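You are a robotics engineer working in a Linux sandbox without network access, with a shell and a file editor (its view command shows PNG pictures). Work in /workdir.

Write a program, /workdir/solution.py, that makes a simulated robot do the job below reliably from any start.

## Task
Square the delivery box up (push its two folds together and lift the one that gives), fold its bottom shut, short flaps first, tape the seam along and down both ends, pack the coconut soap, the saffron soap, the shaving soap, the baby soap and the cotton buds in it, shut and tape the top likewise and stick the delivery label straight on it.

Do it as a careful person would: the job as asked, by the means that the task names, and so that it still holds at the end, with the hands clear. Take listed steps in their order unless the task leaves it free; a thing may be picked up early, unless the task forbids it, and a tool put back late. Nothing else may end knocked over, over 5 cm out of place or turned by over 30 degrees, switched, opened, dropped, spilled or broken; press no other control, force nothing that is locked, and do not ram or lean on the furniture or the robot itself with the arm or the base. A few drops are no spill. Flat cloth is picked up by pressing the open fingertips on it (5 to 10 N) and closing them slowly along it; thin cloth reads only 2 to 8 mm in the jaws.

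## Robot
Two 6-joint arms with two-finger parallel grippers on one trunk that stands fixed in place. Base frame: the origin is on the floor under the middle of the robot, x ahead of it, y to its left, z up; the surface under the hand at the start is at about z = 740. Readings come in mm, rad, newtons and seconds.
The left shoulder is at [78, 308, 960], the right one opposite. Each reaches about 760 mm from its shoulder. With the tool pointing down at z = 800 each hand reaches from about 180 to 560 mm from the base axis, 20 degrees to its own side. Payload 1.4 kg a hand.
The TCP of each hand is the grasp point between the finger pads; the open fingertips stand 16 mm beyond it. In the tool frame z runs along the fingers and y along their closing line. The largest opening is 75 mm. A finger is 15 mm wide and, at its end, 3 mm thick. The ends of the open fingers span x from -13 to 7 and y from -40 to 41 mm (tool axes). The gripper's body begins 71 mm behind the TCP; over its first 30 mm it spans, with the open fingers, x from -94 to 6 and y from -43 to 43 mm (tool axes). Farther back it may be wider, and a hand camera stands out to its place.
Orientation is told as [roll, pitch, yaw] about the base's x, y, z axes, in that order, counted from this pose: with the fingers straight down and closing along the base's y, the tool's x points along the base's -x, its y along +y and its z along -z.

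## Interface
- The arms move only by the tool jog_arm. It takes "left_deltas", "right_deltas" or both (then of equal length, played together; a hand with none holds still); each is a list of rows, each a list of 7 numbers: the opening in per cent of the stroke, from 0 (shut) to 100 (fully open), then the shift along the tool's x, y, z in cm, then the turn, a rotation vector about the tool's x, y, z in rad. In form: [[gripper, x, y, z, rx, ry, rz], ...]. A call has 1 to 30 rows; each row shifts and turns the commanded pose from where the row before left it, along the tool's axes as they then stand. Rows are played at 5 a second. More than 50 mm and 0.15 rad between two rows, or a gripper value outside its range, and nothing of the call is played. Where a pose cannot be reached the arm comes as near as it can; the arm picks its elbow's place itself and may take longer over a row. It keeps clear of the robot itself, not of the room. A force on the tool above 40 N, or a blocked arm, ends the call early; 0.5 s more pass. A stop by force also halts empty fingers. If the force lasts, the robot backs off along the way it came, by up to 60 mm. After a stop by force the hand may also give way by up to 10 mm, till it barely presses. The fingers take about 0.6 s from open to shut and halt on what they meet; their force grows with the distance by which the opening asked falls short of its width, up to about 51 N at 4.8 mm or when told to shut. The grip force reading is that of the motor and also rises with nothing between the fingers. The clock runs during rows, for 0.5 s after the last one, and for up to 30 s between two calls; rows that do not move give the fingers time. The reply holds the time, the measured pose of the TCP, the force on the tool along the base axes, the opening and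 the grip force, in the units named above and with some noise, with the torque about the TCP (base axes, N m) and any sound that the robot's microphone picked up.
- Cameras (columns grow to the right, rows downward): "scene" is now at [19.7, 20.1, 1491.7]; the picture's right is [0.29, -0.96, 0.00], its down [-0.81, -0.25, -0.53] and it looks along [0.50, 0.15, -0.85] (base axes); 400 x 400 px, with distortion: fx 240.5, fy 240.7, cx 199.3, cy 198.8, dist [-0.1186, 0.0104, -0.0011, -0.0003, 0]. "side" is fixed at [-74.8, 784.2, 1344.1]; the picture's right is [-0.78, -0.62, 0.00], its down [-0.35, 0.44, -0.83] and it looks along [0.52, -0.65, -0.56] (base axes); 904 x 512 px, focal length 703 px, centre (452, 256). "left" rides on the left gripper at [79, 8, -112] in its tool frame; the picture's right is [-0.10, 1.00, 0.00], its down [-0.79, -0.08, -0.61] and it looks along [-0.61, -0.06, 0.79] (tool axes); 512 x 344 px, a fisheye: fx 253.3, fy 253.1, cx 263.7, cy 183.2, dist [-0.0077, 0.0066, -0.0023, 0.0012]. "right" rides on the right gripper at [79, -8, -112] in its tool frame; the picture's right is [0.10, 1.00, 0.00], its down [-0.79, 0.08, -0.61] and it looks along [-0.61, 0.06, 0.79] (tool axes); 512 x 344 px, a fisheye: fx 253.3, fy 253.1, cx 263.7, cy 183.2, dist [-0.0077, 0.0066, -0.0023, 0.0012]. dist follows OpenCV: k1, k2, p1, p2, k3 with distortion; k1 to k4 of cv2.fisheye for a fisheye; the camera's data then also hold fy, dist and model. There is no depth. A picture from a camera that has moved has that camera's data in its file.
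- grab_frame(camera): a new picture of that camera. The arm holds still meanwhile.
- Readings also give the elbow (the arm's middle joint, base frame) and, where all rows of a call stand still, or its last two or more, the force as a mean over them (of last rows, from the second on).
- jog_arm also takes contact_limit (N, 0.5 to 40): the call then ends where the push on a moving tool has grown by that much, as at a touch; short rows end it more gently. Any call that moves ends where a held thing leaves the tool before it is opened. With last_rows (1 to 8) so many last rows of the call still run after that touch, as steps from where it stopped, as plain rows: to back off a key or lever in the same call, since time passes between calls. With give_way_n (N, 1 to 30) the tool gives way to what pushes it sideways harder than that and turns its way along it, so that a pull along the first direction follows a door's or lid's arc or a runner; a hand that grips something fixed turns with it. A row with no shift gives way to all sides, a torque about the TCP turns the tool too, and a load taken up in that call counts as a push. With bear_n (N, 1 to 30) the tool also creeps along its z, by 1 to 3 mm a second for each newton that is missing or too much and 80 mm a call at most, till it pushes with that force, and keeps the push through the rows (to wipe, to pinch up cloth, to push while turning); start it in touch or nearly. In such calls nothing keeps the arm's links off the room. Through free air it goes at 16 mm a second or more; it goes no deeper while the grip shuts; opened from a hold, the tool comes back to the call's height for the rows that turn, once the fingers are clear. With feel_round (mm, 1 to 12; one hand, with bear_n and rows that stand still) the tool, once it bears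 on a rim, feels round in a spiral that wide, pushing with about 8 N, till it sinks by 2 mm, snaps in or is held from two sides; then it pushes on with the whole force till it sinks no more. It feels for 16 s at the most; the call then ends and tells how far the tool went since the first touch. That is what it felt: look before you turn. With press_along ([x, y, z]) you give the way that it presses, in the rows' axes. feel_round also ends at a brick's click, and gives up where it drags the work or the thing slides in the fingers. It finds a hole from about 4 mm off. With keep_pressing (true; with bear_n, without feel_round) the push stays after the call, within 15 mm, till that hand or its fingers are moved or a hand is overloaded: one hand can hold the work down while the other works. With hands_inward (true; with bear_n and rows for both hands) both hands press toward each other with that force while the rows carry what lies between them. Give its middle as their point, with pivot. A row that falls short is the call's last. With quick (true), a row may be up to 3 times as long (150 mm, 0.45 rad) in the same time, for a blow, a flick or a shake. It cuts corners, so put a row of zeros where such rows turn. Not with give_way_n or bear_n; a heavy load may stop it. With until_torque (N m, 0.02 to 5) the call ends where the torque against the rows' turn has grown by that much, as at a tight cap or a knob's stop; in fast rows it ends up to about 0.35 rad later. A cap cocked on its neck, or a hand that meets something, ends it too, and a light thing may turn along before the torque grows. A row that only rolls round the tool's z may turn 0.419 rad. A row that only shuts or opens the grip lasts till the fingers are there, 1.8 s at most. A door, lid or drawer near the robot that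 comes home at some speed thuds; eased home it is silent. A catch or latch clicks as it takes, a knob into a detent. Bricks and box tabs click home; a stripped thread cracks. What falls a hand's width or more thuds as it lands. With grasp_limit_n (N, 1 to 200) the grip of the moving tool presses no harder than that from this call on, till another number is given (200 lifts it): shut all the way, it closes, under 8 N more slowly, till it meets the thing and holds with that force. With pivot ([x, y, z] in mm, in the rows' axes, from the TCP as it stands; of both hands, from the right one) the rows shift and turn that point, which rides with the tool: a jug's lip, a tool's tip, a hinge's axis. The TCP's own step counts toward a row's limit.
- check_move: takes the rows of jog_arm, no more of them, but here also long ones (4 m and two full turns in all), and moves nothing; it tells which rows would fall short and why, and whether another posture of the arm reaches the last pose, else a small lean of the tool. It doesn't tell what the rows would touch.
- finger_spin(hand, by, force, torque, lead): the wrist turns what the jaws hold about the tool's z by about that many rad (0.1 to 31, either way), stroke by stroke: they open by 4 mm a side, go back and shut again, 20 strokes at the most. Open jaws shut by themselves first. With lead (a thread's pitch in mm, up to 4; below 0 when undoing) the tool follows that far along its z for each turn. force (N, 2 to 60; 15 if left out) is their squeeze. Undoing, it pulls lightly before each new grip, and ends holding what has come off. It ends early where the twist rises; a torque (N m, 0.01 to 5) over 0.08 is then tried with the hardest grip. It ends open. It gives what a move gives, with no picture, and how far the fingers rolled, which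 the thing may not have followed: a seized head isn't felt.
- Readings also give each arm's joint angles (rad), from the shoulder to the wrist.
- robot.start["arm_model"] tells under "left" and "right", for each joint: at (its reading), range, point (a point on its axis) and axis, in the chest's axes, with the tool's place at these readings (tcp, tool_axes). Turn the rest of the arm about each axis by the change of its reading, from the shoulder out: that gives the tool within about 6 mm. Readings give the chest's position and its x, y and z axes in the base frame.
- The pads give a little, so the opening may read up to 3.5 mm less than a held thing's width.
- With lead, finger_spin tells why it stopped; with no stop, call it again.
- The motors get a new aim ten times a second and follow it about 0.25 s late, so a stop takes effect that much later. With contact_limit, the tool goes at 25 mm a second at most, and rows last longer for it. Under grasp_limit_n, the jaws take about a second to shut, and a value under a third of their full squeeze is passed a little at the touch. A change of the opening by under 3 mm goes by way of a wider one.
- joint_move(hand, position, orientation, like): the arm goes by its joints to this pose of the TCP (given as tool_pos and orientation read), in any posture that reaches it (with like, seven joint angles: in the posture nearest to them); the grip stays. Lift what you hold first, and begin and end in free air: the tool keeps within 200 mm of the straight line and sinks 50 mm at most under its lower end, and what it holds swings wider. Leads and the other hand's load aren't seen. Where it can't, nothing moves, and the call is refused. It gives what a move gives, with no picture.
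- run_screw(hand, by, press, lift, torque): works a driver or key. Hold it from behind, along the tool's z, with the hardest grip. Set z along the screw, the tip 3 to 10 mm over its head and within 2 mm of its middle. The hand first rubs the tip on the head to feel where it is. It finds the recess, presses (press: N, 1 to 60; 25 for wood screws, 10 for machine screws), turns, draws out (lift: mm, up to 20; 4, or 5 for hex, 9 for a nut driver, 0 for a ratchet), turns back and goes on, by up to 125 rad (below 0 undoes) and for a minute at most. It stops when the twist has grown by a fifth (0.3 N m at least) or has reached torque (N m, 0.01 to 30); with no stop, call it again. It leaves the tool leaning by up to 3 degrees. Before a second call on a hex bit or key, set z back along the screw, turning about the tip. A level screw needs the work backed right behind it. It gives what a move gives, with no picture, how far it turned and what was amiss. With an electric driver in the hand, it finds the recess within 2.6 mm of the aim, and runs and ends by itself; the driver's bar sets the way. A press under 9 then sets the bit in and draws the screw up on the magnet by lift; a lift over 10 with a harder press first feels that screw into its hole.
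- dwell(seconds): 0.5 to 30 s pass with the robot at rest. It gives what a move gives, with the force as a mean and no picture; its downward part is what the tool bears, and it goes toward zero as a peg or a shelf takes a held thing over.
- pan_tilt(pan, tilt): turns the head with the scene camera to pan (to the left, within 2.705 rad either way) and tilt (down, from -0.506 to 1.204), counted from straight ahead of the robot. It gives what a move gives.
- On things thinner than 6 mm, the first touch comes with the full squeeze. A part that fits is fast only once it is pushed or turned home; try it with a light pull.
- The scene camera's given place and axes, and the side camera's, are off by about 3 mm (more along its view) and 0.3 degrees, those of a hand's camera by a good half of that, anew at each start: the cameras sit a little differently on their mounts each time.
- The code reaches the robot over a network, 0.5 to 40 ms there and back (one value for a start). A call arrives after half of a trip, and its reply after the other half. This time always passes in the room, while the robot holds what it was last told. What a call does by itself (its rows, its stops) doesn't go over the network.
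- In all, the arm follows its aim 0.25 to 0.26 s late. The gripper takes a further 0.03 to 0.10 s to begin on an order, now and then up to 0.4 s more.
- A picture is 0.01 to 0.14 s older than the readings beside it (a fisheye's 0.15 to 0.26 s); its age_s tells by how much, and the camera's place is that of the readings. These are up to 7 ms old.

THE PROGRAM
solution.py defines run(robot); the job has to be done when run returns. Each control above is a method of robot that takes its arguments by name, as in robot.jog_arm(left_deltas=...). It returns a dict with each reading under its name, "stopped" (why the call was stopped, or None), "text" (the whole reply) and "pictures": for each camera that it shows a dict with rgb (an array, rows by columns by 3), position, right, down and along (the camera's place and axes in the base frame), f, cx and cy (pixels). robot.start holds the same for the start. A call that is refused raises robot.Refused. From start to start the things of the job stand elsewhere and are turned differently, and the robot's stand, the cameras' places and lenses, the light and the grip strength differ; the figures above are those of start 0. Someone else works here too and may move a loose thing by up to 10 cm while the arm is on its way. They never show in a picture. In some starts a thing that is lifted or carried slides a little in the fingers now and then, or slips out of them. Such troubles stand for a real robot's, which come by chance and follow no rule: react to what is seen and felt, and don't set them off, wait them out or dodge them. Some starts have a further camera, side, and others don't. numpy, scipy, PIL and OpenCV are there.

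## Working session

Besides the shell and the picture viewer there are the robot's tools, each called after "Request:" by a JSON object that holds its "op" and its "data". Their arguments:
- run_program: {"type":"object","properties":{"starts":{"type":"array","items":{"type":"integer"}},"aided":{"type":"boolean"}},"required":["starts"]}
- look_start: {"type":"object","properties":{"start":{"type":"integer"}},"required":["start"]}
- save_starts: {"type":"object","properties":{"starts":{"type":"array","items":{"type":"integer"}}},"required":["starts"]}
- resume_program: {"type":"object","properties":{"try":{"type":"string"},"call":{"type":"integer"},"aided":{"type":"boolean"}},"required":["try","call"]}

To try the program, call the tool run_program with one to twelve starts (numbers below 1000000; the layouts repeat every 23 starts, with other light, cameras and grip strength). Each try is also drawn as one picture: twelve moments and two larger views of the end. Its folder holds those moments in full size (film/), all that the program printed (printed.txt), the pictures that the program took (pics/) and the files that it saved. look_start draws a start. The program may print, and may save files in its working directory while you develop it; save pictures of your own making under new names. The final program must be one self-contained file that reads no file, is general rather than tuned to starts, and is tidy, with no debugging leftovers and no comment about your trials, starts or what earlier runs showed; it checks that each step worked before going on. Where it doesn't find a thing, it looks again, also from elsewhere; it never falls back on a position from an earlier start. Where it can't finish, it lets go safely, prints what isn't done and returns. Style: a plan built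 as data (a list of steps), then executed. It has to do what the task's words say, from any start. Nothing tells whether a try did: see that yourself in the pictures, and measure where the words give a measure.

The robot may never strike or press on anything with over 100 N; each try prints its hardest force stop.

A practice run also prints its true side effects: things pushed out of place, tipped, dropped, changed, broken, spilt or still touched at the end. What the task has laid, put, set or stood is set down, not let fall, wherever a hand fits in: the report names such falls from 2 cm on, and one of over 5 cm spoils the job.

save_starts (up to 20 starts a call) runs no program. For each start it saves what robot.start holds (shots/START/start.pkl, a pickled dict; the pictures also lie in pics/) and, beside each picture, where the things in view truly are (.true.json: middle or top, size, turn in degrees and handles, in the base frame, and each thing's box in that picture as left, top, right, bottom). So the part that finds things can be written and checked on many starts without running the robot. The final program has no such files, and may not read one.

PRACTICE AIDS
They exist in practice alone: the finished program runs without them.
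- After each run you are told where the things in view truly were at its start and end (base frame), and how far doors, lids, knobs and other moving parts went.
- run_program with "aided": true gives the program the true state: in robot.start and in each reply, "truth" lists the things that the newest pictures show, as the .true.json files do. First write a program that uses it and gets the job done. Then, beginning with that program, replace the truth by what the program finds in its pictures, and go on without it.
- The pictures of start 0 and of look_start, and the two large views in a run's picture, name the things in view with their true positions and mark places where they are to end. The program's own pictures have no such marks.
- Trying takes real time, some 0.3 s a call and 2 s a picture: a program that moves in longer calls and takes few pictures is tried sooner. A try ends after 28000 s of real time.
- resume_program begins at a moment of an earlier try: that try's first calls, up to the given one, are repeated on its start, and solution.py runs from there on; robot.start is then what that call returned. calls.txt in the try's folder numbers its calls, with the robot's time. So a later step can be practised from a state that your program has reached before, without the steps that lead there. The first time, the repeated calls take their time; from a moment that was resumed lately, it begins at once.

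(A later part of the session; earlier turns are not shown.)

```bash
cd /workdir && cat src/g_job.py
```

```text
from f_things import *

# ----------------------------------------------------------------------------------------------
# Keeping track of the scene
# ----------------------------------------------------------------------------------------------

PARKED = {hand: pose((230, 520 * s, 1030), aimed(0.9 * s, 0.5)) for hand, s in SIDE.items()}
HEAD_TURNS = ((0.25, 1.05), (0.0, 0.95), (0.55, 0.95), (-0.35, 0.95))
CORNERS = np.array([(a, b, c) for a in (-1, 1) for b in (-1, 1) for c in (-1, 1)], float)
SURE = 0.55


def corners(blocks):
    return np.vstack([apply(T, CORNERS * half) for T, half in blocks])


class Box:
    """The delivery box: its middle's pose, the angle in its folds, and how far each flap is folded."""

    def __init__(self, T, corner, flaps=None):
        self.corner, self.flaps = corner, flaps or dict.fromkeys(FLAPS, 0.0)
        self.parts = carton(T, corner, self.flaps)
        lift = Z * (TABLE - corners(self.parts.values())[:, 2].min())
        self.pose = shifted(T, lift)
        self.parts = {name: (shifted(middle, lift), half) for name, (middle, half) in self.parts.items()}
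        self.blocks = list(self.parts.values())
        self.upper_end = round(T[2, 2])

    def changed(self, motion=HERE, corner=None, flaps=()):
        return Box(motion @ self.pose, self.corner if corner is None else corner, {**self.flaps, **dict(flaps)})

    def frame(self, toward=0.0):
        """A level frame at the middle, its x along the seam (of a lying box, along its axis) and near that heading."""
        yaw = heading(self.pose[:3, 0 if self.upper_end else 2])
        return pose(self.pose[:3, 3], rot(Z, toward + wrap(yaw - toward, math.pi)))

    def flap_at(self, hinge):
        frames = wall_frames(self.corner)
        return max(WALLS, key=lambda wall: (self.pose @ frames[wall])[:3, 1] @ hinge[:3, 0]), self.upper_end


def viewpoint(hand, target, azimuth, elevation, distance, roll):
    """The tool pose whose camera shows the target above the fingers."""
    away = level(azimuth * DEG) * math.cos(elevation * DEG) + Z * math.sin(elevation * DEG)
    camera = pose(target + away * distance, tool_axes(-away, -Z) @ rot(Z, roll * DEG) @ rot(X, -16 * DEG))
    return camera @ inv(CAMERA_MOUNT[hand])


class Job(Rig):
    """The robot with what it knows of the scene."""

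    def __init__(self, robot):
        super().__init__(robot)
        self.kinds, self.places, self.bench_colours = dict(KINDS), {}, {}
        self.box = None
        self.stations, self.packed, self.held = {}, {}, {}
        self.spare_map = self.gun_home = None
        self.gun_used, self.steepest_lean = False, 32
        self.rips = self.failures = 0

    def call(self, control, **arguments):
        reply = super().call(control, **arguments)
        for line in reply["text"].splitlines():
            if line.startswith("heard"):
                self.rips = self.rips * ("snap" not in line) + line.split("snap")[-1].count("rip")
        return reply

    def spare(self, points):
        """How far the points lie outside the part of the bench that the work needs."""
        return on_floor(self.spare_map, points)

    def above(self, hand, T, distance, way=None):
        """A pose so far back along the fingers, or the given way, or as near to that as the arm reaches."""
        way = -T[:3, 2] if way is None else way
        inward = unit((arm_base(hand) - T[:3, 3]) * (1, 1, 0))
        poses = [shifted(T, distance * (way + pull * inward)) for pull in (0, 0.15, -0.15, 0.3, -0.3, 0.5)]
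        return max(poses, key=lambda T: min(0.04, self.arms[hand].posture_for(T)[1]))

    def eased(self, hand, T):
        """The pose, with the fingers swung away from the shoulder as far as the wrist needs it."""
        across = unit(np.cross(T[:3, 3] - arm_base(hand), Z))
        poses = [turn_about(T[:3, 3], across, swing * DEG) @ T for swing in range(0, 31, 3)]
        return max(poses, key=lambda T: min(0.1, self.arms[hand].posture_for(T)[1]))

    def look(self, *cameras):
        if set(cameras) & set(SIDE):
            self.wait(0.8)
        views = []
        for camera in cameras:
            picture = self.call("grab_frame", camera=camera)["pictures"][camera]
            views.append(Sight(picture, self, camera, self.bench_colours.get(camera)))
            self.bench_colours.setdefault(camera, views[-1].bench)
        return views

    def put(self, name, T):
        self.places[name], self.things[name] = T, placed(T, self.kinds[name].solid)

    def put_box(self, box):
        self.box, self.things["box"] = box, box.blocks
        for name, T in self.packed.items():
            self.things[name] = placed(box.pose @ T, self.kinds[name].solid)

    def beside(self, hand):
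        other = self.other(hand)
        return other.body(other.posture())

    def make_way(self, hand, poses):
        """Parks the other arm if it stands near where the hand is going."""
        (centres, radii), (others, sizes) = self.arms[hand].swept(poses), self.beside(hand)
        if (cdist(centres, others[0]) - radii[:, None] - sizes).min() < 40:
            self.travel(**{self.other(hand).hand: PARKED[self.other(hand).hand]})

    def view_of(self, hand, target, azimuths, elevations, distances, clear_of=()):
        """A comfortable pose for viewing the target, out of the way of the other hand's present and given poses."""
        blocks, beside = self.blocks(), self.other(hand).swept([self.other(hand).tool(), *clear_of])

        def score(values, floor):
            T = viewpoint(hand, target, *values)
            return min(30, self.ease(hand, [T], blocks, STROKE, beside, floor)) - abs(values[3]) / 30

        low, high = np.transpose([azimuths, elevations, distances, (-110, 110)])
        ease, values = best_choice(score, low, high, [(low + high) / 2], tries=250, enough=28)
        if ease < 5:
            raise Trouble(f"the {hand} camera has no place to look from")
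        return viewpoint(hand, target, *values)

    def stand_back(self, *hands, clear_of=()):
        """Draws the hands back to either side of the box, their cameras toward it."""
        target = self.box.pose[:3, 3] + Z * 10
        self.travel(**{hand: self.view_of(hand, target, sorted(SIDE[hand] * vec(65, 135)), (32, 56), (370, 450), clear_of)
                       for hand in hands})

    def watch_box(self):
        self.stand_back(*SIDE)
        return self.look("scene", *SIDE)

    def see_box(self, views=None, loose=(), rigid=False):
        """Brings the box's pose, its corner and the loose flaps up to date; returns how far it was off."""
        views, box, screens = views or self.watch_box(), self.box, self.blocks(["box"])

        def shaped(values):
            motion = pose((*values[:2], 0)) @ turn_about(box.pose[:3, 3], Z, values[2])
            return box.changed(motion, max(FLAT, values[3]), zip(loose, values[4:]))

        def shape(values):
            return shaped(values).blocks

        def fitted(values):
            values, share = settle(views, shape, values, spread, "card", screens, (9, 5, 3, 2))
            for index, flap in [*enumerate(loose, 4)] * 2:
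                others = [part for name, part in shaped(values).parts.items() if name != flap]
                trials = [np.r_[values[:index], fold * DEG, values[index + 1:]] for fold in range(-9, 90, 3)]
                values = max(trials, key=lambda trial: rim_share(views, shaped(trial).parts[flap], others)
                             - 0.12 * math.tanh(3 * abs(trial[index] - expected[index])))
            if loose:
                values, share = settle(views, shape, values, spread, "card", screens, (5, 2))
            return (share + contrast(views, shape(values), "card", screens)[0]) / 2, values

        expected = np.r_[0, 0, 0, box.corner, [box.flaps[flap] for flap in loose]]
        spread = np.r_[15, 15, 0.2, 1e-4 if rigid else 0.2, np.full(len(loose), 0.01)]
        score, values = fitted(expected)
        for within, yaws, skews in ((36, 12, 12), (132, 48, 36)):
            if score < 0.7:
                seeds = [np.r_[0, 0, yaw * DEG, box.corner + skew * DEG, expected[4:]] for yaw in range(-yaws, yaws + 1, 12)
                         for skew in ([0] if rigid else range(-skews, 13, 12))]
                found = fitted(search(views, shape, seeds, "card", screens, within, 12)[1])
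                score, values = max((score, values), found, key=merit)
        self.note("box", score, values)
        if score < SURE:
            raise Trouble("the box does not look as it should")
        self.put_box(shaped(values))
        return np.linalg.norm(values[:3] * (1, 1, 100))

    def note(self, *words):
        pass

    def free_bench(self, name):
        """Where on the bench a thing may be: beside the other known things, and not far from the box."""
        others = self.blocks([name, "table"])
        return ((self.ground.inside(FLOOR) > 0) & (block_distance(others, FLOOR + 25 * Z) > 0)
                & (np.abs(FLOOR[..., 1] - self.box.pose[1, 3]) < 560))

    def locate(self, name, views, kinds=None):
        """Finds a thing in the views; where they leave doubt, looks again from elsewhere."""
        screens, where = self.blocks([name]), self.free_bench(name)
        middle = self.box.pose[:3, 3] * (1, 1, 0) + Z * (TABLE + 25)
        spots = [middle + (x, y, 0) for y in (250, -230, 0) for x in (120, -80)]
        for attempt in range(2 * len(spots) + 1):
            results = [(*kind.find(views, screens, where), kind) for kind in kinds or [self.kinds[name]]]
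            T, score, kind = max(results, key=lambda result: result[1])
            self.note(name, score, T)
            if score > SURE + 0.05 and len(nearest_views(views, apply(T, kind.patch), screens)) > 1:
                self.kinds[name] = kind
                return self.put(name, T)
            target = apply(T, kind.patch) if attempt % 2 == 0 and score > 0.3 else spots[attempt // 2 % len(spots)]
            hand = "left" if target[1] > 0 else "right"
            bearing = heading(arm_base(hand) - target) / DEG
            try:
                self.travel(**{hand: self.view_of(hand, target, (bearing - 100, bearing + 100), (50, 88), (260, 400))})
                views = views + self.look(hand)
            except Trouble:
                continue
        raise Trouble(f"the {name} is nowhere to be seen")


def varied_views(job, hand, target, count):
    """Poses that show the target, as unlike in posture as can be."""
    arm, blocks, beside, pool = job.arms[hand], job.blocks(), job.beside(hand), []
    for _ in range(8000):
        T = viewpoint(hand, target, *job.random.uniform((0, 40, 290, -180), (360, 88, 420, 180)))
        if len(pool) < 25 * count and job.ease(hand, [T], blocks, STROKE, beside, 15) > 15 and T[2, 3] > TABLE + 130:
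            pool.append(arm.posture_for(T)[0])
    if len(pool) < count:
        raise Trouble(f"the {hand} camera has no place to look from")
    pool = np.array(pool)
    chosen = [pool[np.abs(pool - pool.mean(0)).sum(1).argmin()]]
    while len(chosen) < count:
        chosen.append(pool[cdist(pool, chosen).min(1).argmax()])
    return [arm.pose_for(posture) for posture in sorted(chosen, key=lambda posture: posture[5])]


def find_flat_box(job):
    for pan, tilt in HEAD_TURNS:
        job.call("pan_tilt", pan=pan, tilt=tilt)
        views = job.look("scene")
        T, score = KINDS["box"].find(views, count=3)
        if score > SURE:
            job.put_box(Box(T @ LYING, FLAT))
            return views
    raise Trouble("the flat box is nowhere to be seen")


def map_bench(job, views):
    job.ground = Ground(views)
    job.things["room"] = job.ground.beyond
    if "board" not in job.things:
        T, score = KINDS["board"].find(views[:1], job.box.blocks, job.free_bench("board"), 2)
        if score > SURE:
            job.put("board", T)
    known = job.blocks(["table", "trunk", "room"])
    job.ground.map_clutter(views, known)
    job.ground.map_litter(views, known)


def survey(job):
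    """Finds the box, learns each arm's errors from views of it, and finds the other things."""
    job.travel(**PARKED)
    views = find_flat_box(job)
    map_bench(job, views)
    for hand, arm in job.arms.items():
        own = []
        for T in varied_views(job, hand, job.box.pose[:3, 3], 8):
            job.travel(**{hand: T})
            own += job.look(hand)
        job.travel(**{hand: PARKED[hand]})
        if job.see_box(job.look("scene"), rigid=True) > 4:
            raise Trouble("the box moved while it was looked at")
        share = calibrate(arm, own, job.box.blocks)
        arm.aim = Aim(arm.tool())
        job.note(hand, share, arm.zeros / DEG)
        if share < SURE:
            raise Trouble(f"the {hand} camera's views do not agree")
        views += own
    map_bench(job, views)
    for spot in ((-90, 310, 0), (130, 290, 0)):
        job.travel(left=job.view_of("left", job.box.pose[:3, 3] + spot, (90, 270), (62, 88), (270, 360)))
        views += job.look("left")
    job.travel(left=PARKED["left"])
    map_bench(job, views)
    for name in ("feeder", "gun", *GOODS):
        job.locate(name, views)
    job.gun_home = job.places["gun"]
    map_bench(job, views)
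```

```bash
cd /workdir && cat src/l_plan.py
```

```text
from k_label import *

# ----------------------------------------------------------------------------------------------
# Choosing where on the bench each part of the job is done
# ----------------------------------------------------------------------------------------------

ON_FLAPS, ON_BOTTOM = Z * (HALF_HEIGHT["front"] + FLAP), Z * LID


def squaring_needs(job, F, _):
    pitch = squaring_pitch(job, F)
    stages = [at_folds(F, pitch, 0, 0, 0, 0, 8), at_folds(F, pitch, *OPENING[0]), at_folds(F, pitch, *OPENING[-1])]
    return [(hand, aims, SKID_GAPS[hand], None) for hand, aims in both(stages).items()]


def laying_needs(job, F, _):
    T = shifted(F, Z * (WIDTH / 2 + 10))
    stages = [at_walls(USUAL_HOLD, T, END + out) for out in (0, 20)]
    return [(hand, aims, STROKE, None) for hand, aims in both(stages).items()]


def standing_needs(job, F, height):
    stages = [at_walls(USUAL_HOLD, shifted(F, ON_FLAPS) @ pose(R=rot(Z, -SQUARE) @ rot(Y, SQUARE)), END + 20)]
    needs = [(hand, aims, STROKE, None) for hand, aims in both(stages).items()]
    return needs + folding_needs(shifted(F, height), SHORT, (-22, 117))


def folding_needs(F, sides, folds):
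    return [(hand, [on_flap(H, fold) for fold in folds], 50, None) for hand, H in facing_hinges(F, sides).items()]


def taping_needs(job, F, height):
    F = shifted(F, height)
    spots = ((FAR, WALL_LOW, 0, 9), (FAR, LID + 20, 0, 10), (NEAR, 105, 0, 30), (NEAR, WALL_LOW, 0, 25))
    needs = [("right", [rolling(F, GUN_GRASP, *spot) for spot in spots], 24, carried_balls(job, "gun", GUN_GRASP)),
             ("left", [holding_flaps(F, vec(-55, -10, 30), 0, FLAP_PRESS)], 30, None)]
    needs += [(hand, [under_hinge(H, 22)], 50, None) for hand, H in facing_hinges(F, LONG).items()]
    return needs + folding_needs(F, LONG, (-22, 90))


def packing_needs(job, F, _):
    poses = [np.matmul(*in_slot(shifted(F, BOX_FLOOR * Z), size_of(job, name), slot)) for name, slot in SLOTS.items()]
    return [("left", [Aim(shifted(T, rise * Z)) for T in poses for rise in (0, 85)], 40, None)]


# For each station: what the hands need there, half the floor that the box takes (along x and y), how much of that
# may overhang the bench, and the best and the farthest allowed x, y and yaw.
STATIONS = {
    "taping": (taping_needs, (135, 80), 40, (440, 110, 0), (90, 110, 12)),
    "folding": (standing_needs, (125, 125), 55, (400, 80, 90), (110, 130, 10)),
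    "packing": (packing_needs, (125, 125), 65, (400, 110, 70), (110, 140, 30)),
    "laying": (laying_needs, (125, 110), 45, (400, 100, 0), (130, 150, 15)),
    "squaring": (squaring_needs, (122, 171), 35, (400, 100, 0), (170, 170, 25)),
}
ROUND = ("squaring", "laying", "folding", "taping", "packing", "folding")


def floor_taken(F, half, height=250):
    return [block(F, (-half[0], -half[1], 20), (half[0], half[1], height))]


def choose_station(job, name):
    needs, half, overhang, best, span = STATIONS[name]
    solids = job.blocks(["box", "table", *GOODS])
    goods = [lattice(job.things[good], 30) for good in GOODS if good in job.places]
    now, right = job.box.frame(), job.arms["right"]
    lean = gun_lean(job, job.gun_home, GUN_GRASP, 60, job.blocks(["table", "box", "gun", *GOODS]))[1]
    at_gun = right.body(right.posture_for(leaning(job.gun_home, GUN_GRASP, lean, lean))[0], 48)

    def score(values, floor):
        F = flat_pose(values[0], values[1], values[2] * DEG)
        taken = floor_taken(F, half, 150)
        points = lattice(taken, 45)
        cost = np.abs(values - best) @ (0.02, 0.02, 0.1) + sum(block_distance(taken, good).min() < 15 for good in goods)
        cost += 0.05 * max(0, 350 - job.clutter(F[None, :3, 3])[0])
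        if name == "squaring":
            cost += 0.03 * np.linalg.norm((F - now)[:2, 3]) + 5 * apart(F, now)[1]
        worst = min(16, block_distance(solids, points).min(), job.clutter(points).min(), job.ground.inside(points).min() + overhang + 16)
        if name == "taping":
            worst = min(worst, (block_distance(floor_taken(F, (END, WIDTH / 2), 215), at_gun[0]) - at_gun[1]).min() - 10)
        for height in (ON_BOTTOM, ON_FLAPS):
            for hand, aims, gap, carried in needs(job, F, height) if worst - cost > floor else ():
                if worst - cost > floor:
                    job.arms[hand].carry(balls=carried)
                    worst = min(worst, job.ease(hand, aims, solids, gap, None, floor + cost, FIXED["table"]))
                    job.arms[hand].carry()
        return worst - cost

    seeds = [best, (*now[:2, 3], heading(now[:3, 0]) / DEG)]
    ease, values = best_choice(score, vec(*best) - span, vec(*best) + span, seeds, 250, 15.5)
    job.note("station", name, ease, values)
    job.stations[name] = flat_pose(values[0], values[1], values[2] * DEG)


def plan_stations(job):
    """Chooses the stations, and maps how far each spot of the bench lies from all that they need till the box is packed."""
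    low = np.zeros(FLOOR.shape[:2], np.uint8)
    for name, (needs, half, *_) in STATIONS.items():
        choose_station(job, name)
        for hand, aims, gap, carried in needs(job, job.stations[name], ON_FLAPS):
            arm = job.arms[hand]
            arm.carry(balls=carried)
            centres, radii = arm.body(np.array([arm.posture_for(aim.pose)[0] for aim in aims]), gap)
            for centre, radius in zip(centres.reshape(-1, 3), np.tile(radii, len(aims))):
                if centre[2] - radius < TABLE + 62:
                    cell = ((centre - FLOOR[0, 0]) / CELL).round().astype(int)
                    cv2.circle(low, (int(cell[1]), int(cell[0])), round(radius / CELL), 1, -1)
            arm.carry()
        low |= block_distance(floor_taken(job.stations[name], half), FLOOR + 30 * Z) < 0
    for first, second in zip(ROUND, ROUND[1:]):
        for centre in np.linspace(job.stations[first][:3, 3], job.stations[second][:3, 3], 5):
            low |= np.linalg.norm(FLOOR - centre, axis=-1) < 130
    job.spare_map = CELL * ndimage.distance_transform_edt(low == 0) - 10


def make_room(job):
    """Moves the packets that stand where the box or the hands will be, and sees that the gun is within reach."""
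    for name in sorted(GOODS, key=lambda name: -job.places.get(name, HERE)[1, 3]):
        if name not in job.places or job.spare(lattice(job.things[name])).min() < -6 * job.failures:
            move_packet(job, name)
    draw_gun_near(job)


# ----------------------------------------------------------------------------------------------
# The steps
# ----------------------------------------------------------------------------------------------

def square_box(job):
    for _ in range(3):
        job.see_box()
        if job.box.corner > 72 * DEG:
            return
        if job.box.corner < 10 * DEG:
            slide_flat_box(job, job.stations["squaring"])
        square_up(job, job.stations["laying"])
    raise Trouble("the box does not stay open")


def turn_up(job, end, station):
    """Rolls the box over till that end is up."""
    while job.box.upper_end != end:
        tip_forward(job, job.stations[station])
        job.see_box(rigid=end == TOP)


def fold_short_flaps(job):
    F = bring_box(job, job.stations["folding"])
    fold_flaps(job, facing_hinges(F, SHORT), *((117, 7, 20, 75) if job.packed else (145, 7, 12, 86)))
    if see_flaps(job)[0].min() < 60:
        raise Trouble("a short flap does not stay down")


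def tuck_short_flaps(job):
    """Over the goods the short flaps cannot be bent far enough to stay level, so a long flap is laid on them."""
    trap_short_flaps(job, bring_box(job, job.stations["folding"]))
    if see_flaps(job)[1].max() < 22:
        raise Trouble("the long flap does not stay over the short ones")


def fold_long_flaps(job):
    front_toward = SIDE[max(SIDE, key=lambda hand: label_approach(job, hand)[0])] * Y if job.packed else None
    hinges = facing_hinges(bring_box(job, job.stations["taping"], front_toward), LONG)
    folds = {hand: job.box.flaps[job.box.flap_at(H)] / DEG for hand, H in hinges.items()}
    if abs(folds["left"] - folds["right"]) > 20:
        fold_flaps(job, hinges, 70, 14, 10, 38, backing=max(folds, key=folds.get))
        see_flaps(job)
    fold_flaps(job, facing_hinges(job.box.frame(), LONG), 90, 14, 20, 53)
    if see_flaps(job)[1].min() < 38:
        raise Trouble("a long flap does not stay down")


def stand_clear(job):
    job.travel(**PARKED)


def taping_steps(end):
    return [(f"tape the {end} seam down its far end", tape_far_end),
            (f"tape the {end} flaps shut", tape_flaps_shut),
            (f"tape the {end} seam all along", tape_seam),
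            (f"tape the {end} seam down its near end", tape_near_end),
            ("lay the tape gun down", lay_gun_down)]


PLAN = [
    ("find the things", survey),
    ("choose where to work", plan_stations),
    ("make room", make_room),
    ("square the box up", square_box),
    ("stand the box bottom up", turn_up, BOTTOM, "folding"),
    ("fold the bottom's short flaps", fold_short_flaps),
    ("fold the bottom's long flaps", fold_long_flaps),
    *taping_steps("bottom"),
    ("turn the box over", turn_up, TOP, "taping"),
    *[(f"pack the {name}", pack, name) for name in SLOTS],
    ("fold the top's short flaps", fold_short_flaps),
    ("tuck the top's short flaps under", tuck_short_flaps),
    ("fold the top's long flaps", fold_long_flaps),
    *taping_steps("top"),
    ("put the tape gun back", put_gun_back),
    ("stick the label on", stick_label),
    ("check the label", check_label),
    ("take the hands clear", stand_clear),
]


def let_go(job):
    """Takes the pushes off, opens the fingers that carry nothing, and draws the hands back."""
    for hand, arm in job.arms.items():
        if hand in job.held and job.held[hand][0] != "label" and arm.gap < 10:
            del job.held[hand]
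            arm.carry()
    job.follow(**{hand: arm.tool() for hand, arm in job.arms.items()})
    for hand, arm in job.arms.items():
        if hand not in job.held and arm.opening < arm.gap - 0.8:
            job.grip(**{hand: min(STROKE, arm.gap + 14)})
        if job.room(hand, arm.posture(), job.blocks()).min() < 12:
            job.follow(6, **{hand: job.above(hand, arm.aim.pose, 40, Z if hand in job.held else None)})


def recover(job):
    """After a step has gone wrong: frees the hands, puts a held packet down and looks at the box again."""
    let_go(job)
    for hand, (name, grasp) in list(job.held.items()):
        if name in GOODS:
            put_aside(job, hand, parking_spot(job, hand, name, grasp)[1])
    if job.stations:
        see_flaps(job) if job.box.upper_end else job.see_box()


def attempt(job, step, arguments, tries=4):
    for job.failures in range(tries):
        try:
            if job.failures:
                recover(job)
            return step(job, *arguments)
        except (Trouble, job.robot.Refused) as trouble:
            job.note("TROUBLE", trouble)
            if job.failures == tries - 1:
                raise


def run(robot):
    job = Job(robot)
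    for index, (_, step, *arguments) in enumerate(PLAN):
        try:
            attempt(job, step, arguments)
        except (Trouble, robot.Refused) as trouble:
            print(f"Stopped because {trouble}. Not done: {'; '.join(words for words, *_ in PLAN[index:])}.")
            for last in (recover, put_gun_back, stand_clear):
                with contextlib.suppress(Trouble, robot.Refused):
                    last(job)
            return
```

```bash
cd /workdir && cat src/h_box.py
```

```text
from g_job import *

# ----------------------------------------------------------------------------------------------
# Squaring, moving and turning the box
# ----------------------------------------------------------------------------------------------

SQUARE = 90 * DEG
# The angle in the folds, the front wall's slope (both in degrees), the squeeze, and the height above the bench.
OPENING = ((10, 0, 23, 0), (20, 0, 20, 0), (30, 2, 14, 0), (45, 7, 9, 0), (60, 15, 7, 0), (75, 25, 5, 0),
           (90, 35, 4, 0), (105, 45, 4, 0), (120, 56, 4, 0), (138, 69, 6, 0))
LAYING_DOWN = ((130, 60, 3, 11), (122, 45, 2, 11), (115, 30, 1.5, 9), (108, 16, 1, 5), (100, 5, 1, 3), (95, 0, 0.5, 3),
               (90, 0, 0, 3))
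# A flat box opens only when pushed right on its creases: with these openings, the outer fingertips resting on the
# bench hold the inner ones at that height.
SKID_GAPS = {"left": 0, "right": 23}
USUAL_HOLD = (10, 25, 71, 58, -1, 56, 48, -1)


def both(ways):
    """Turns a list of aims by hand into a list of aims for each hand."""
    return {hand: [way[hand] for way in ways] for hand in ways[0]}


def at_folds(F, pitch, corner, slope, squeeze=0.0, lift=0.0, out=0.0, down=0.0, gaps=SKID_GAPS):
    """Aims that put the edge of each hand's inner fingertip on a fold of the box, which lies round the x axis of F."""
    left = LENGTH * vec(0, math.cos(slope * DEG), math.sin(slope * DEG))
    right = WIDTH * vec(0, -math.cos((corner - slope) * DEG), math.sin((corner - slope) * DEG))
    foot = vec(0, -(left + right)[1] / 2, TABLE - F[2, 3] + 3.2 + lift + 7 * math.sin(pitch))
    aims = {}
    for (hand, s), fold, least in zip(SIDE.items(), (left, right), (21, 15)):
        tilt = np.interp(fold[2] + corner / 3, (6, 28, 150), (least, 23, 45)) * DEG
        R = rot(X, -s * tilt) @ aimed(0, max(pitch, np.interp(fold[2], (100, 200), (0, 0.2))))
        edge = TIP - s * (gaps[hand] / 2 + 3) * Y
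        aims[hand] = Aim(pose(apply(F, foot + fold + s * out * Y), F[:3, :3] @ R) @ pose(-edge),
                         F[:3, :3] @ unit(right - left) * s * squeeze - down * Z, edge)
    return aims


def squaring_pitch(job, F):
    """The least forward lean of the hands with which they reach the folds all the way."""
    for pitch in np.arange(0, 31, 5) * DEG:
        ways = [at_folds(F, pitch, *stage) for stage in (OPENING[0], OPENING[-1], LAYING_DOWN[-1])]
        if all(job.arms[hand].posture_for(aim.pose)[1] > 0.15 for way in ways for hand, aim in way.items()):
            break
    return pitch


def slide_flat_box(job, goal):
    """Presses on the flat box with both hands and slides it to the goal."""
    def pressing(values, F, height=0.0, force=0.0):
        return {hand: tip_at(apply(F, (x, y * s, TABLE - F[2, 3] + 13 + height)), F[:3, :3] @ aimed(0, lean * DEG), -force * Z)
                for (hand, s), (x, y, lean) in zip(SIDE.items(), np.reshape(values, (2, 3)))}

    def score(values, floor):
        ways = both([pressing(values, F, 25) for F in (start, goal)])
        return min(job.ease(hand, aims, job.blocks(["box"]), 40, floor=floor) for hand, aims in ways.items())

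    for _ in range(4):
        start = job.box.frame()
        goal = pose((*goal[:2, 3], start[2, 3]), goal[:3, :3])
        if max(vec(*apart(start, goal)) / (8, 3 * DEG)) < 1:
            return
        values = best_choice(score, (-45, 85, 0) * 2, (45, 140, 40) * 2, [(0, 115, 10) * 2], 200, 20)[1]
        job.open_to(left=40, right=40)
        job.travel(**pressing(values, start, 25))
        job.follow(6, **both([pressing(values, start), pressing(values, start, 0, 6)]))
        job.follow(8, 0.04, **both([pressing(values, blend(start, goal, s), 0, 6) for s in (0.25, 0.5, 0.75, 1)]))
        job.feel(**pressing(values, goal, 0, 6))
        job.follow(**both([pressing(values, goal), pressing(values, goal, 30)]))
        job.put_box(job.box.changed(goal @ inv(start)))
        job.see_box(rigid=True)
    raise Trouble("the flat box does not slide")


def square_up(job, goal):
    """Pushes the two folds together, bends them well past square so that they stay, and lays the tube down."""
    F = job.box.frame()
    pitch, corner = squaring_pitch(job, F), (job.box.corner if job.box.corner > 6 * DEG else FLAT) / DEG
    gaps = {**SKID_GAPS, "right": SKID_GAPS["right"] + (0, 5, -4)[job.failures % 3]}

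    def aims(*stage, **options):
        return at_folds(F, pitch, *stage, gaps=gaps, **options)

    def held_apart():
        """How much farther apart the fingertips are than they should be."""
        tips, wanted = zip(*((arm.tip(), apply(arm.aim.pose, TIP)) for arm in job.arms.values()))
        return math.dist(*tips) - math.dist(*wanted)

    job.open_to(**gaps)
    job.travel(**aims(corner, 0, 0, 25, out=7))
    job.arrive(4, **aims(corner, 0, 0, 8 * (corner < 6), out=7))
    if corner < 6:
        job.follow(4, **both([aims(corner, 0, out=7), aims(corner, 0, out=7, down=3)]))
        job.follow(4, **aims(corner, 0, 8, down=3))
        job.note("squeeze", pitch / DEG, [-arm.shortfall() for arm in job.arms.values()])
        if held_apart() < -12:
            raise Trouble("a fingertip slid over its fold")
        job.follow(**both([aims(corner, 0, 14, down=2), aims(corner, 0, 18)]))
    for angle, slope, squeeze, lift in [stage for stage in OPENING[:-1] if stage[0] > corner]:
        for force in np.linspace(squeeze, min(25, squeeze + 10), 3):
            job.follow(8, 0.04, **aims(angle, slope, force, lift))
            job.note("|", angle, held_apart())
            if held_apart() < 3:
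                break
        if not -34 < held_apart() < 9:
            job.follow(8, 0.04, **both([aims(corner, 0, min(8, squeeze)), aims(corner, 0)]))
            raise Trouble("the folds did not give")
    job.follow(8, 0.04, **aims(*OPENING[-1]))
    job.wait(20)
    job.follow(8, 0.04, **aims(*OPENING[-1][:3], 12))
    F = flat_pose(*goal[:2, 3], heading(goal[:3, 0]), F[2, 3])
    pitch = squaring_pitch(job, F)
    job.follow(8, 0.04, **aims(*OPENING[-1][:3], 12))
    job.follow(8, 0.04, **both([aims(*stage) for stage in LAYING_DOWN] + [aims(90, 0, 0, 12, out=25)]))
    job.put_box(Box(F @ LYING, SQUARE))


def at_walls(values, T, half_width, squeeze=0.0):
    """Aims for the open fingertips on a box's sides; values are the spot (x, z) and each hand's pitch, tilt and roll."""
    aims = {}
    for (hand, s), (pitch, tilt, roll) in zip(SIDE.items(), (values[2:5], values[5:])):
        R = rot(Y, -pitch * DEG) @ rot(X, -s * tilt * DEG) @ aimed(0, 0, math.copysign(SQUARE, roll))
        spot = vec(values[0], s * (half_width + 7 * math.cos(tilt * DEG)), values[1])
        aims[hand] = tip_at(apply(T, spot), T[:3, :3] @ R, -s * squeeze * T[:3, 1])
    return aims


def tip_forward(job, goal):
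    """Holds the box between both hands and rolls it a quarter turn away from the robot, onto the goal."""
    box, blocks = job.box, job.blocks(["box"])
    F = box.frame()
    spots = apply(inv(F), corners(box.blocks))
    start, half = F @ pose((spots.min(0) + spots.max(0)) / 2), np.ptp(spots, axis=0) / 2
    wall = min((LENGTH / 2, WIDTH / 2), key=lambda inner: abs(inner - half[1])) + CARD
    end = flat_pose(*goal[:2, 3], wrap(heading(goal[:3, 0]), SQUARE)) @ pose(R=rot(Y, SQUARE))

    def midway(share, lift=0.0):
        T = blend(start, end, share)
        return shifted(T, Z * (TABLE + lift - corners([(T, half)])[:, 2].min()))

    def holding(values, T, out=0.0, squeeze=0.0):
        return at_walls(values, T, wall + out, squeeze)

    def score(values, floor):
        worst = 25
        for T, out in stages:
            for hand, aim in holding(values, T, out).items():
                if worst > floor:
                    worst = min(worst, job.ease(hand, [aim], blocks, STROKE, None, floor, [(T, half)]))
        return worst - np.hypot(*values[:2]) / 10

    stages = [(midway(0, 8), 20), (midway(1, 8), 20), (midway(0), 0), (midway(1), 0), (midway(0.5, 12), 0)]
    ease, values = best_choice(score, (-25, -25) + (-20, 35, -1) * 2, (25, 25) + (110, 70, 1) * 2,
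                               [USUAL_HOLD] + [(0, 0, 55, 55, a, 55, 55, b) for a in (-1, 1) for b in (-1, 1)], 700, 20)
    job.note("tip", ease, values)
    if ease < 0:
        raise Trouble("the hands have no room to turn the box")
    job.open_to(left=STROKE, right=STROKE)
    job.travel(**holding(values, midway(0, 5), 20))
    job.follow(6, **both([holding(values, midway(0)), holding(values, midway(0), 0, 6)]))
    job.follow(12, **both([holding(values, midway(share, 12), 0, 6) for share in np.linspace(0, 1, 13)]))
    job.follow(6, **both([holding(values, midway(1), 0, 6), holding(values, midway(1)), holding(values, midway(1, 5), 20)]))
    job.put_box(box.changed(midway(1) @ inv(start)))


def hinge(F, side):
    """The crease of an upper flap, its x inward; the short flaps are the even sides."""
    inner, wall = (WIDTH, "front") if side % 2 else (LENGTH, "right")
    return F @ pose(R=rot(Z, side * SQUARE)) @ pose((-(inner + CARD) / 2, 0, HALF_HEIGHT[wall]))


def pinching(along, lean, roll, fold=0.0):
    """The tool's pose on a flap's rim, counted from the flap's hinge."""
    return pose(R=rot(Y, fold)) @ pose((0, along, 58), rot(X, lean * DEG) @ aimed(0, 0, math.copysign(SQUARE, roll)))


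def best_pinch(job, hand, side, frames):
    """The easiest pinch on the flap at that side for taking the box through the frames."""
    blocks, fold = job.blocks(["box"]), job.box.flaps[job.box.flap_at(hinge(frames[0], side))]

    def score(values, floor):
        poses = [hinge(F, side) @ pinching(*values, fold) for F in frames]
        poses += [poses[0] @ pose((0, 0, -40)), poses[-1] @ pose((0, 0, -40))]
        return min(30, job.ease(hand, poses, blocks, 40, floor=floor)) - abs(values[0]) / 10 - 10 * abs(fold)

    ease, values = best_choice(score, (-25, -60, -1), (25, 60, 1), [(0, 0, -1), (0, 0, 1)], 70, 28)
    return ease, hinge(HERE, side) @ pinching(*values, fold)


def pinch(job, **poses):
    """Shuts the fingers on the flaps at these poses."""
    job.open_to(**dict.fromkeys(poses, 40))
    job.travel(**{hand: T @ pose((0, 0, -42)) for hand, T in poses.items()})
    job.arrive(**poses)
    job.grip(**dict.fromkeys(poses, 0))
    if not all(1.0 < job.arms[hand].gap < 6 for hand in poses):
        raise Trouble("the fingers missed the flap")


def unpinch(job, *hands):
    job.grip(**dict.fromkeys(hands, 30))
    job.follow(**{hand: job.arms[hand].aim.pose @ pose((0, 0, -42)) for hand in hands})


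def swing_box(job, goal, front_toward=None):
    """Takes the standing box by a long flap and brings its seam onto the goal's x axis, or else half way there."""
    box, start, options = job.box, job.box.frame(), []
    for share in (1, 0.5):
        for half_turns in (0, 1) if max(options, default=[0], key=merit)[0] < 5 else ():
            end = flat_pose(*goal[:2, 3], heading(goal[:3, 0]) + half_turns * math.pi, start[2, 3])
            front = -(end @ inv(start) @ box.pose)[:3, 1]
            if apart(start, end)[1] < 115 * DEG if front_toward is None else front @ front_toward > 0:
                frames = [blend(start, end, share * s) for s in (0, 0.5, 1)]
                options += [(*best_pinch(job, hand, side, frames), hand, frames) for hand in SIDE for side in LONG]
    ease, grasp, hand, frames = max(options, key=merit)
    end = frames[-1]
    job.note("swing", [round(option[0]) for option in options], hand)
    if ease < 0:
        raise Trouble("no hand reaches a flap to turn the box by")
    job.make_way(hand, [F @ grasp @ pose((0, 0, back)) for F in frames for back in (0, -42)])
    pinch(job, **{hand: start @ grasp})
    lift = 3 if job.packed else 14
    job.follow(12, 0.07, **{hand: [shifted(blend(start, end, s), Z * lift) @ grasp for s in np.linspace(0, 1, 10)]})
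    job.arrive(**{hand: end @ grasp})
    job.put_box(box.changed(end @ inv(start)))
    unpinch(job, hand)


def true_up(job):
    """Takes the standing tube by two facing flaps and shifts them till its corners are square."""
    box = job.box
    true = box.changed(corner=SQUARE + (SQUARE - box.corner) / 4)
    F = box.frame()
    sides = sorted(range(4), key=lambda side: -hinge(F, side)[1, 3])[::3]
    starts, ends = {}, {}
    for hand, side in zip(SIDE, sides):
        wall = box.flap_at(hinge(F, side))[0]
        ends[hand] = F @ best_pinch(job, hand, side, [F])[1]
        starts[hand] = box.parts[wall][0] @ inv(box.changed(corner=SQUARE).parts[wall][0]) @ ends[hand]
        ends[hand] = true.parts[wall][0] @ inv(box.parts[wall][0]) @ starts[hand]
    pinch(job, **starts)
    job.follow(4, 0.03, **ends)
    job.arrive(**ends)
    job.wait(2)
    job.put_box(box.changed(corner=SQUARE))
    unpinch(job, *SIDE)


def bring_box(job, goal, front_toward=None):
    """Sees to it that the standing box is square and on the goal."""
    for _ in range(6):
        F = job.box.frame(heading(goal[:3, 0]))
        if np.linalg.norm((F - goal)[:2, 3]) > 15 or apart(F, goal)[1] > 6 * DEG:
            swing_box(job, goal, front_toward)
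        elif abs(job.box.corner - SQUARE) > 4 * DEG and max(job.box.flaps.values()) < 20 * DEG:
            true_up(job)
        else:
            return F
        see_flaps(job)
    raise Trouble("the box does not stand as it should")


# ----------------------------------------------------------------------------------------------
# Folding the flaps
# ----------------------------------------------------------------------------------------------

SHORT, LONG = (0, 2), (1, 3)
JAMMED = 11.0
SHUT_FINGERS = hand_balls(0)[:2 * len(FINGER_BALLS)]


def see_flaps(job):
    """Looks at the box; returns the upper flaps' folds in degrees, the short flaps' and the long flaps'."""
    end = job.box.upper_end
    job.see_box(loose=[(wall, end) for wall in WALLS if job.box.flaps[wall, end] < SQUARE])
    return [vec(*(job.box.flaps[wall, end] for wall in pair)) / DEG for pair in (WALLS[1::2], WALLS[::2])]


def facing_hinges(F, sides):
    return dict(zip(SIDE, sorted((hinge(F, side) for side in sides), key=lambda H: -H[1, 3])))


def flap_normal(H, fold):
    return H[:3, :3] @ rot(Y, fold * DEG) @ X


def on_flap(H, fold, force=0.0):
    """The aim that lays the open fingertips on the outside of a flap at that fold."""
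    R = H[:3, :3] @ aimed(0, np.interp(fold, (0, 90, 141), (60, 45, 36)) * DEG)
    normal, along = flap_normal(H, fold), flap_normal(H, fold - 90)
    balls = (SHUT_FINGERS[:, :3] - TIP) @ R.T
    depth = (balls @ normal + SHUT_FINGERS[:, 3])[balls @ along + 52 < FLAP + 3].max()
    return tip_at(H[:3, 3] + along * 52 - normal * (depth + CARD / 2), R, normal * force)


def under_hinge(H, out=0.0, force=0.0):
    """The aim that puts the open fingertips against the wall, just below a flap's crease."""
    return tip_at(apply(H, (-CARD / 2 - 5 - out, 0, -9)), H[:3, :3] @ aimed(0, 45 * DEG), force * H[:3, 0])


def fold_flaps(job, hinges, deepest, hardest, seconds, rest, backing=None):
    """Folds flaps and holds them till their creases set. The pushes cancel: a hand folds the facing flap or backs the wall."""
    def aims(fold):
        found = {hand: on_flap(hinges[hand], fold, force) for hand, force in forces.items()}
        if backing:
            found[backing] = under_hinge(hinges[backing], max(0, -fold), sum(forces.values()) * math.cos(fold * DEG))
        return found

    forces = {hand: 0.0 for hand in SIDE if hand != backing}
    flaps = {hand: job.box.flap_at(hinges[hand]) for hand in forces}
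    job.open_to(left=50, right=50)
    job.travel(**aims(-22))
    for fold in np.linspace(0, deepest, round(deepest / 13) + 1):
        job.follow(6, **aims(fold))
        for hand, flap in flaps.items():
            touching = fold > job.box.flaps[flap] / DEG - 6
            forces[hand] = np.clip(job.arms[hand].push() @ flap_normal(hinges[hand], fold), 3 * touching, hardest)
    short = max(job.arms[hand].shortfall() @ flap_normal(hinges[hand], deepest) for hand in flaps)
    job.note("short by", short, forces)
    if short < JAMMED:
        job.wait(seconds)
    forces = dict.fromkeys(forces, 0.0)
    job.follow(8, **both([aims(fold) for fold in np.linspace(deepest - 25, -15 if backing else 25, 4)]))
    job.put_box(job.box.changed(flaps=dict.fromkeys(flaps.values(), rest * DEG)))
    if short >= JAMMED:
        raise Trouble("the flaps jam")


def trap_short_flaps(job, F):
    """Presses both short flaps down with one hand while the other folds a long flap over them."""
    blocks, options = job.blocks(["box"]), []

    def folding(H, end, values, fold):
        return H @ pinching(88 * end, -end * values[0], values[1], fold * DEG)

    def pressing(H, values, height, force=0.0):
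        spot = (WIDTH + CARD - values[3], 0, height + 7 * math.sin(values[2] * DEG) - 2)
        return tip_at(apply(H, spot), H[:3, :3] @ aimed(math.pi, values[2] * DEG), -force * Z)

    def score(values, floor):
        worst = job.ease(helper.hand, [pressing(H, values, 0), pressing(H, values, 30)], blocks, STROKE, floor=floor)
        if worst <= floor:
            return worst
        facing = [block(H, (WIDTH + 1, -100, -100), (WIDTH + 6, 100, FLAP)), block(H, (0, -103, -100), (WIDTH, 103, -2))]
        worst = min(worst, 15 + job.ease(helper.hand, [pressing(H, values, 0)], facing[:1], STROKE))
        beside = helper.body(helper.posture_for(pressing(H, values, 0).pose)[0], STROKE)
        poses = [folding(H, end, values, fold) for fold in (0, 35, 70)]
        return min(worst, job.ease(hand, poses, blocks, 30, beside, floor, facing))

    for hand in SIDE:
        for H in (hinge(F, side) for side in LONG):
            helper, end = job.other(hand), np.sign(H[:3, 1] @ (arm_base(hand) - F[:3, 3]))
            options.append((*best_choice(score, (30, -1, 10, 35), (90, 1, 35, 62), tries=150), hand, helper.hand, H, end))
    ease, values, hand, helper, H, end = max(options, key=merit)
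    job.note("trap", [round(option[0]) for option in options], values)
    if ease < 0:
        raise Trouble("the hands have no room to hold the short flaps down")
    job.open_to(**{helper: STROKE})
    job.travel(**{helper: pressing(H, values, 35)})
    job.follow(6, **{helper: pressing(H, values, -4, 8)})
    pinch(job, **{hand: folding(H, end, values, job.box.flaps[job.box.flap_at(H)] / DEG)})
    for fold in range(10, 71, 10):
        job.feel(**{hand: folding(H, end, values, fold)})
    job.wait(12)
    job.follow(**{hand: [folding(H, end, values, fold) for fold in (60, 50, 40)]})
    trapped = {job.box.flap_at(hinge(F, side)): 85 * DEG for side in SHORT}
    job.put_box(job.box.changed(flaps={job.box.flap_at(H): 38 * DEG, **trapped}))
    job.grip(**{hand: 20})
    job.follow(**{hand: job.arms[hand].aim.pose @ pose((0, 0, -45)), helper: pressing(H, values, 35)})
```

```bash
cd /workdir; grep -n -i -A6 "gun" src/b_model.py src/f_things.py | cut -c1-200 | head -60; cat solution.py; ls dev | tr '\n' ' '
```

```text
src/f_things.py:18:GUN_LYING = pose((0, 0, 29))
src/f_things.py:19:GUN_RED = [block(HERE, (-151, -27.5, -14), (-20, -7.5, 14.5))] + disc(pose((38, 8, 0)), 36.5, 24.5, 25.5)
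src/f_things.py:20:GUN_SOLID = [block(HERE, (-152, -29, -15), (-19, -6, 15)), block(HERE, (-17, -32, -29), (93, 38, 27)),
src/f_things.py-21-             block(HERE, (8, -47, -29), (68, 63, 27)), block(HERE, (90, -63, -29), (154, -15, 27))]
src/f_things.py-22-
src/f_things.py-23-
src/f_things.py-24-class Kind:
src/f_things.py-25-    """A thing that stands on the bench: what shows of it in its colour, and what it fills."""
src/f_things.py-26-
--
src/f_things.py:79:    "gun": Kind("red", placed(GUN_LYING, GUN_RED), range(-130, -20, 6), placed(GUN_LYING, GUN_SOLID), (38, 8, 54), 72),
src/f_things.py-80-    "label": Kind("white", LABEL, range(0, 180, 10)),
src/f_things.py-81-    **{name: packet(*looks) for name, looks in GOODS.items()},
src/f_things.py-82-}
src/f_things.py-83-
src/f_things.py-84-
src/f_things.py-85-class Ground:
import sys; sys.path.insert(0,'/workdir/dev')
sys.modules.pop('drv',None)
from drv import *
class P:
    def __init__(s,r): s.r=r; s.o={}; s.pad=0
    def __getattr__(s,n): return getattr(s.r,n)
    def jog_arm(s,**k):
        k={n:v+[[v[-1][0],0,0,0,0,0,0]]*s.pad if 'deltas' in n else v for n,v in k.items()}
        s.last=s.r.jog_arm(**k,**s.o); return s.last
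def blocked(robot):
    R=P(robot); job=at_view(R,'092_start9',420); A=job.arms['right']; F=job.box.frame(); g=GUN_GRASP
    hi=lambda z:rolling(F,g,NEAR,LID+z,0,14)
    G={'give_way_n':30}
    for o,pad,way in ((G,0,[100]),(G,0,[80]),(G,0,[65]),(G,0,[64]),(G,0,[64]),(G,2,[90,60]),({'until_torque':5},0,[90,60]),({'grasp_limit_n':200},0,[90,60]),({'pivot':[0,0,0]},0,[90,60]),({'contact_limit':40,'last_rows':1},0,[90,60]),({},0,[90,60])):
        R.o,R.pad=o,pad; t=job.t
        try: job.follow(15,right=[hi(z) for z in way]); r='ok'
        except Stopped as e: r=str(e)[30:55]
        except robot.Refused as e: r=str(e)[:80]; job._stay('right')
        say(list(o),pad,way,r,job.t-t,apart(A.command,A.reading),A.shortfall(),vec(*R.last['right_wrist_force']))
def gun(robot):
    job=at_view(robot,'092_start16',273); A=job.arms['right']; job.grip(right=0); T=A.aim.pose; say('gap',A.gap)
    for up in (6,12,20,35):
        job.follow(right=shifted(T,up*Z-up/3*X)); say(up,A.gap,A.shortfall())
    job.wait(2); say(A.gap)
    job.follow(right=shifted(T,-15*X))
    for a in (4,8,12):
        job.follow(right=shifted(T,-(15+2*a)*X)@pose(R=rot(X,-a*DEG))); say('roll',a,A.gap)
def run(robot): eval(open('/workdir/dev/which').read())(robot)
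__pycache__ build.py cal1.pkl cal1.py cal2.py cal3.py cal4.py cal5.py ck_back.pkl ck_dia.pkl ck_down.pkl ck_edge.pkl ck_far.pkl ck_far0.pkl ck_flipped.pkl ck_free.pkl ck_gun.pkl ck_gun2.pkl ck_gun3.pkl ck_gun4.pkl ck_gunfar.pkl ck_held.pkl ck_hold.pkl ck_jam.pkl ck_jamy.pkl ck_label.pkl ck_laid.pkl ck_long.pkl ck_mid.pkl ck_near.pkl ck_near2.pkl ck_short.pkl ck_short0.pkl ck_sq.pkl ck_sq120.pkl ck_sq150.pkl ck_sq90.pkl ck_sqL120.pkl ck_stuck.pkl ck_taped.pkl ck_top.pkl ck_tube.pkl ck_up.pkl ck_yaw.pkl col.py drv.py dry.py dryall.sh ed.py exp_held.py feas1.py fm.py go.sh lay.py layouts.pkl mont.py pk.py pk2.py pr.sh py redo.py selfcol.pkl sh.py slots.py sq.py st.sh sum.sh sv.py t1.py t2.py t3.py t4.py t5.py t6.py t7.py t8.py truth.py which x.py y.py 
```

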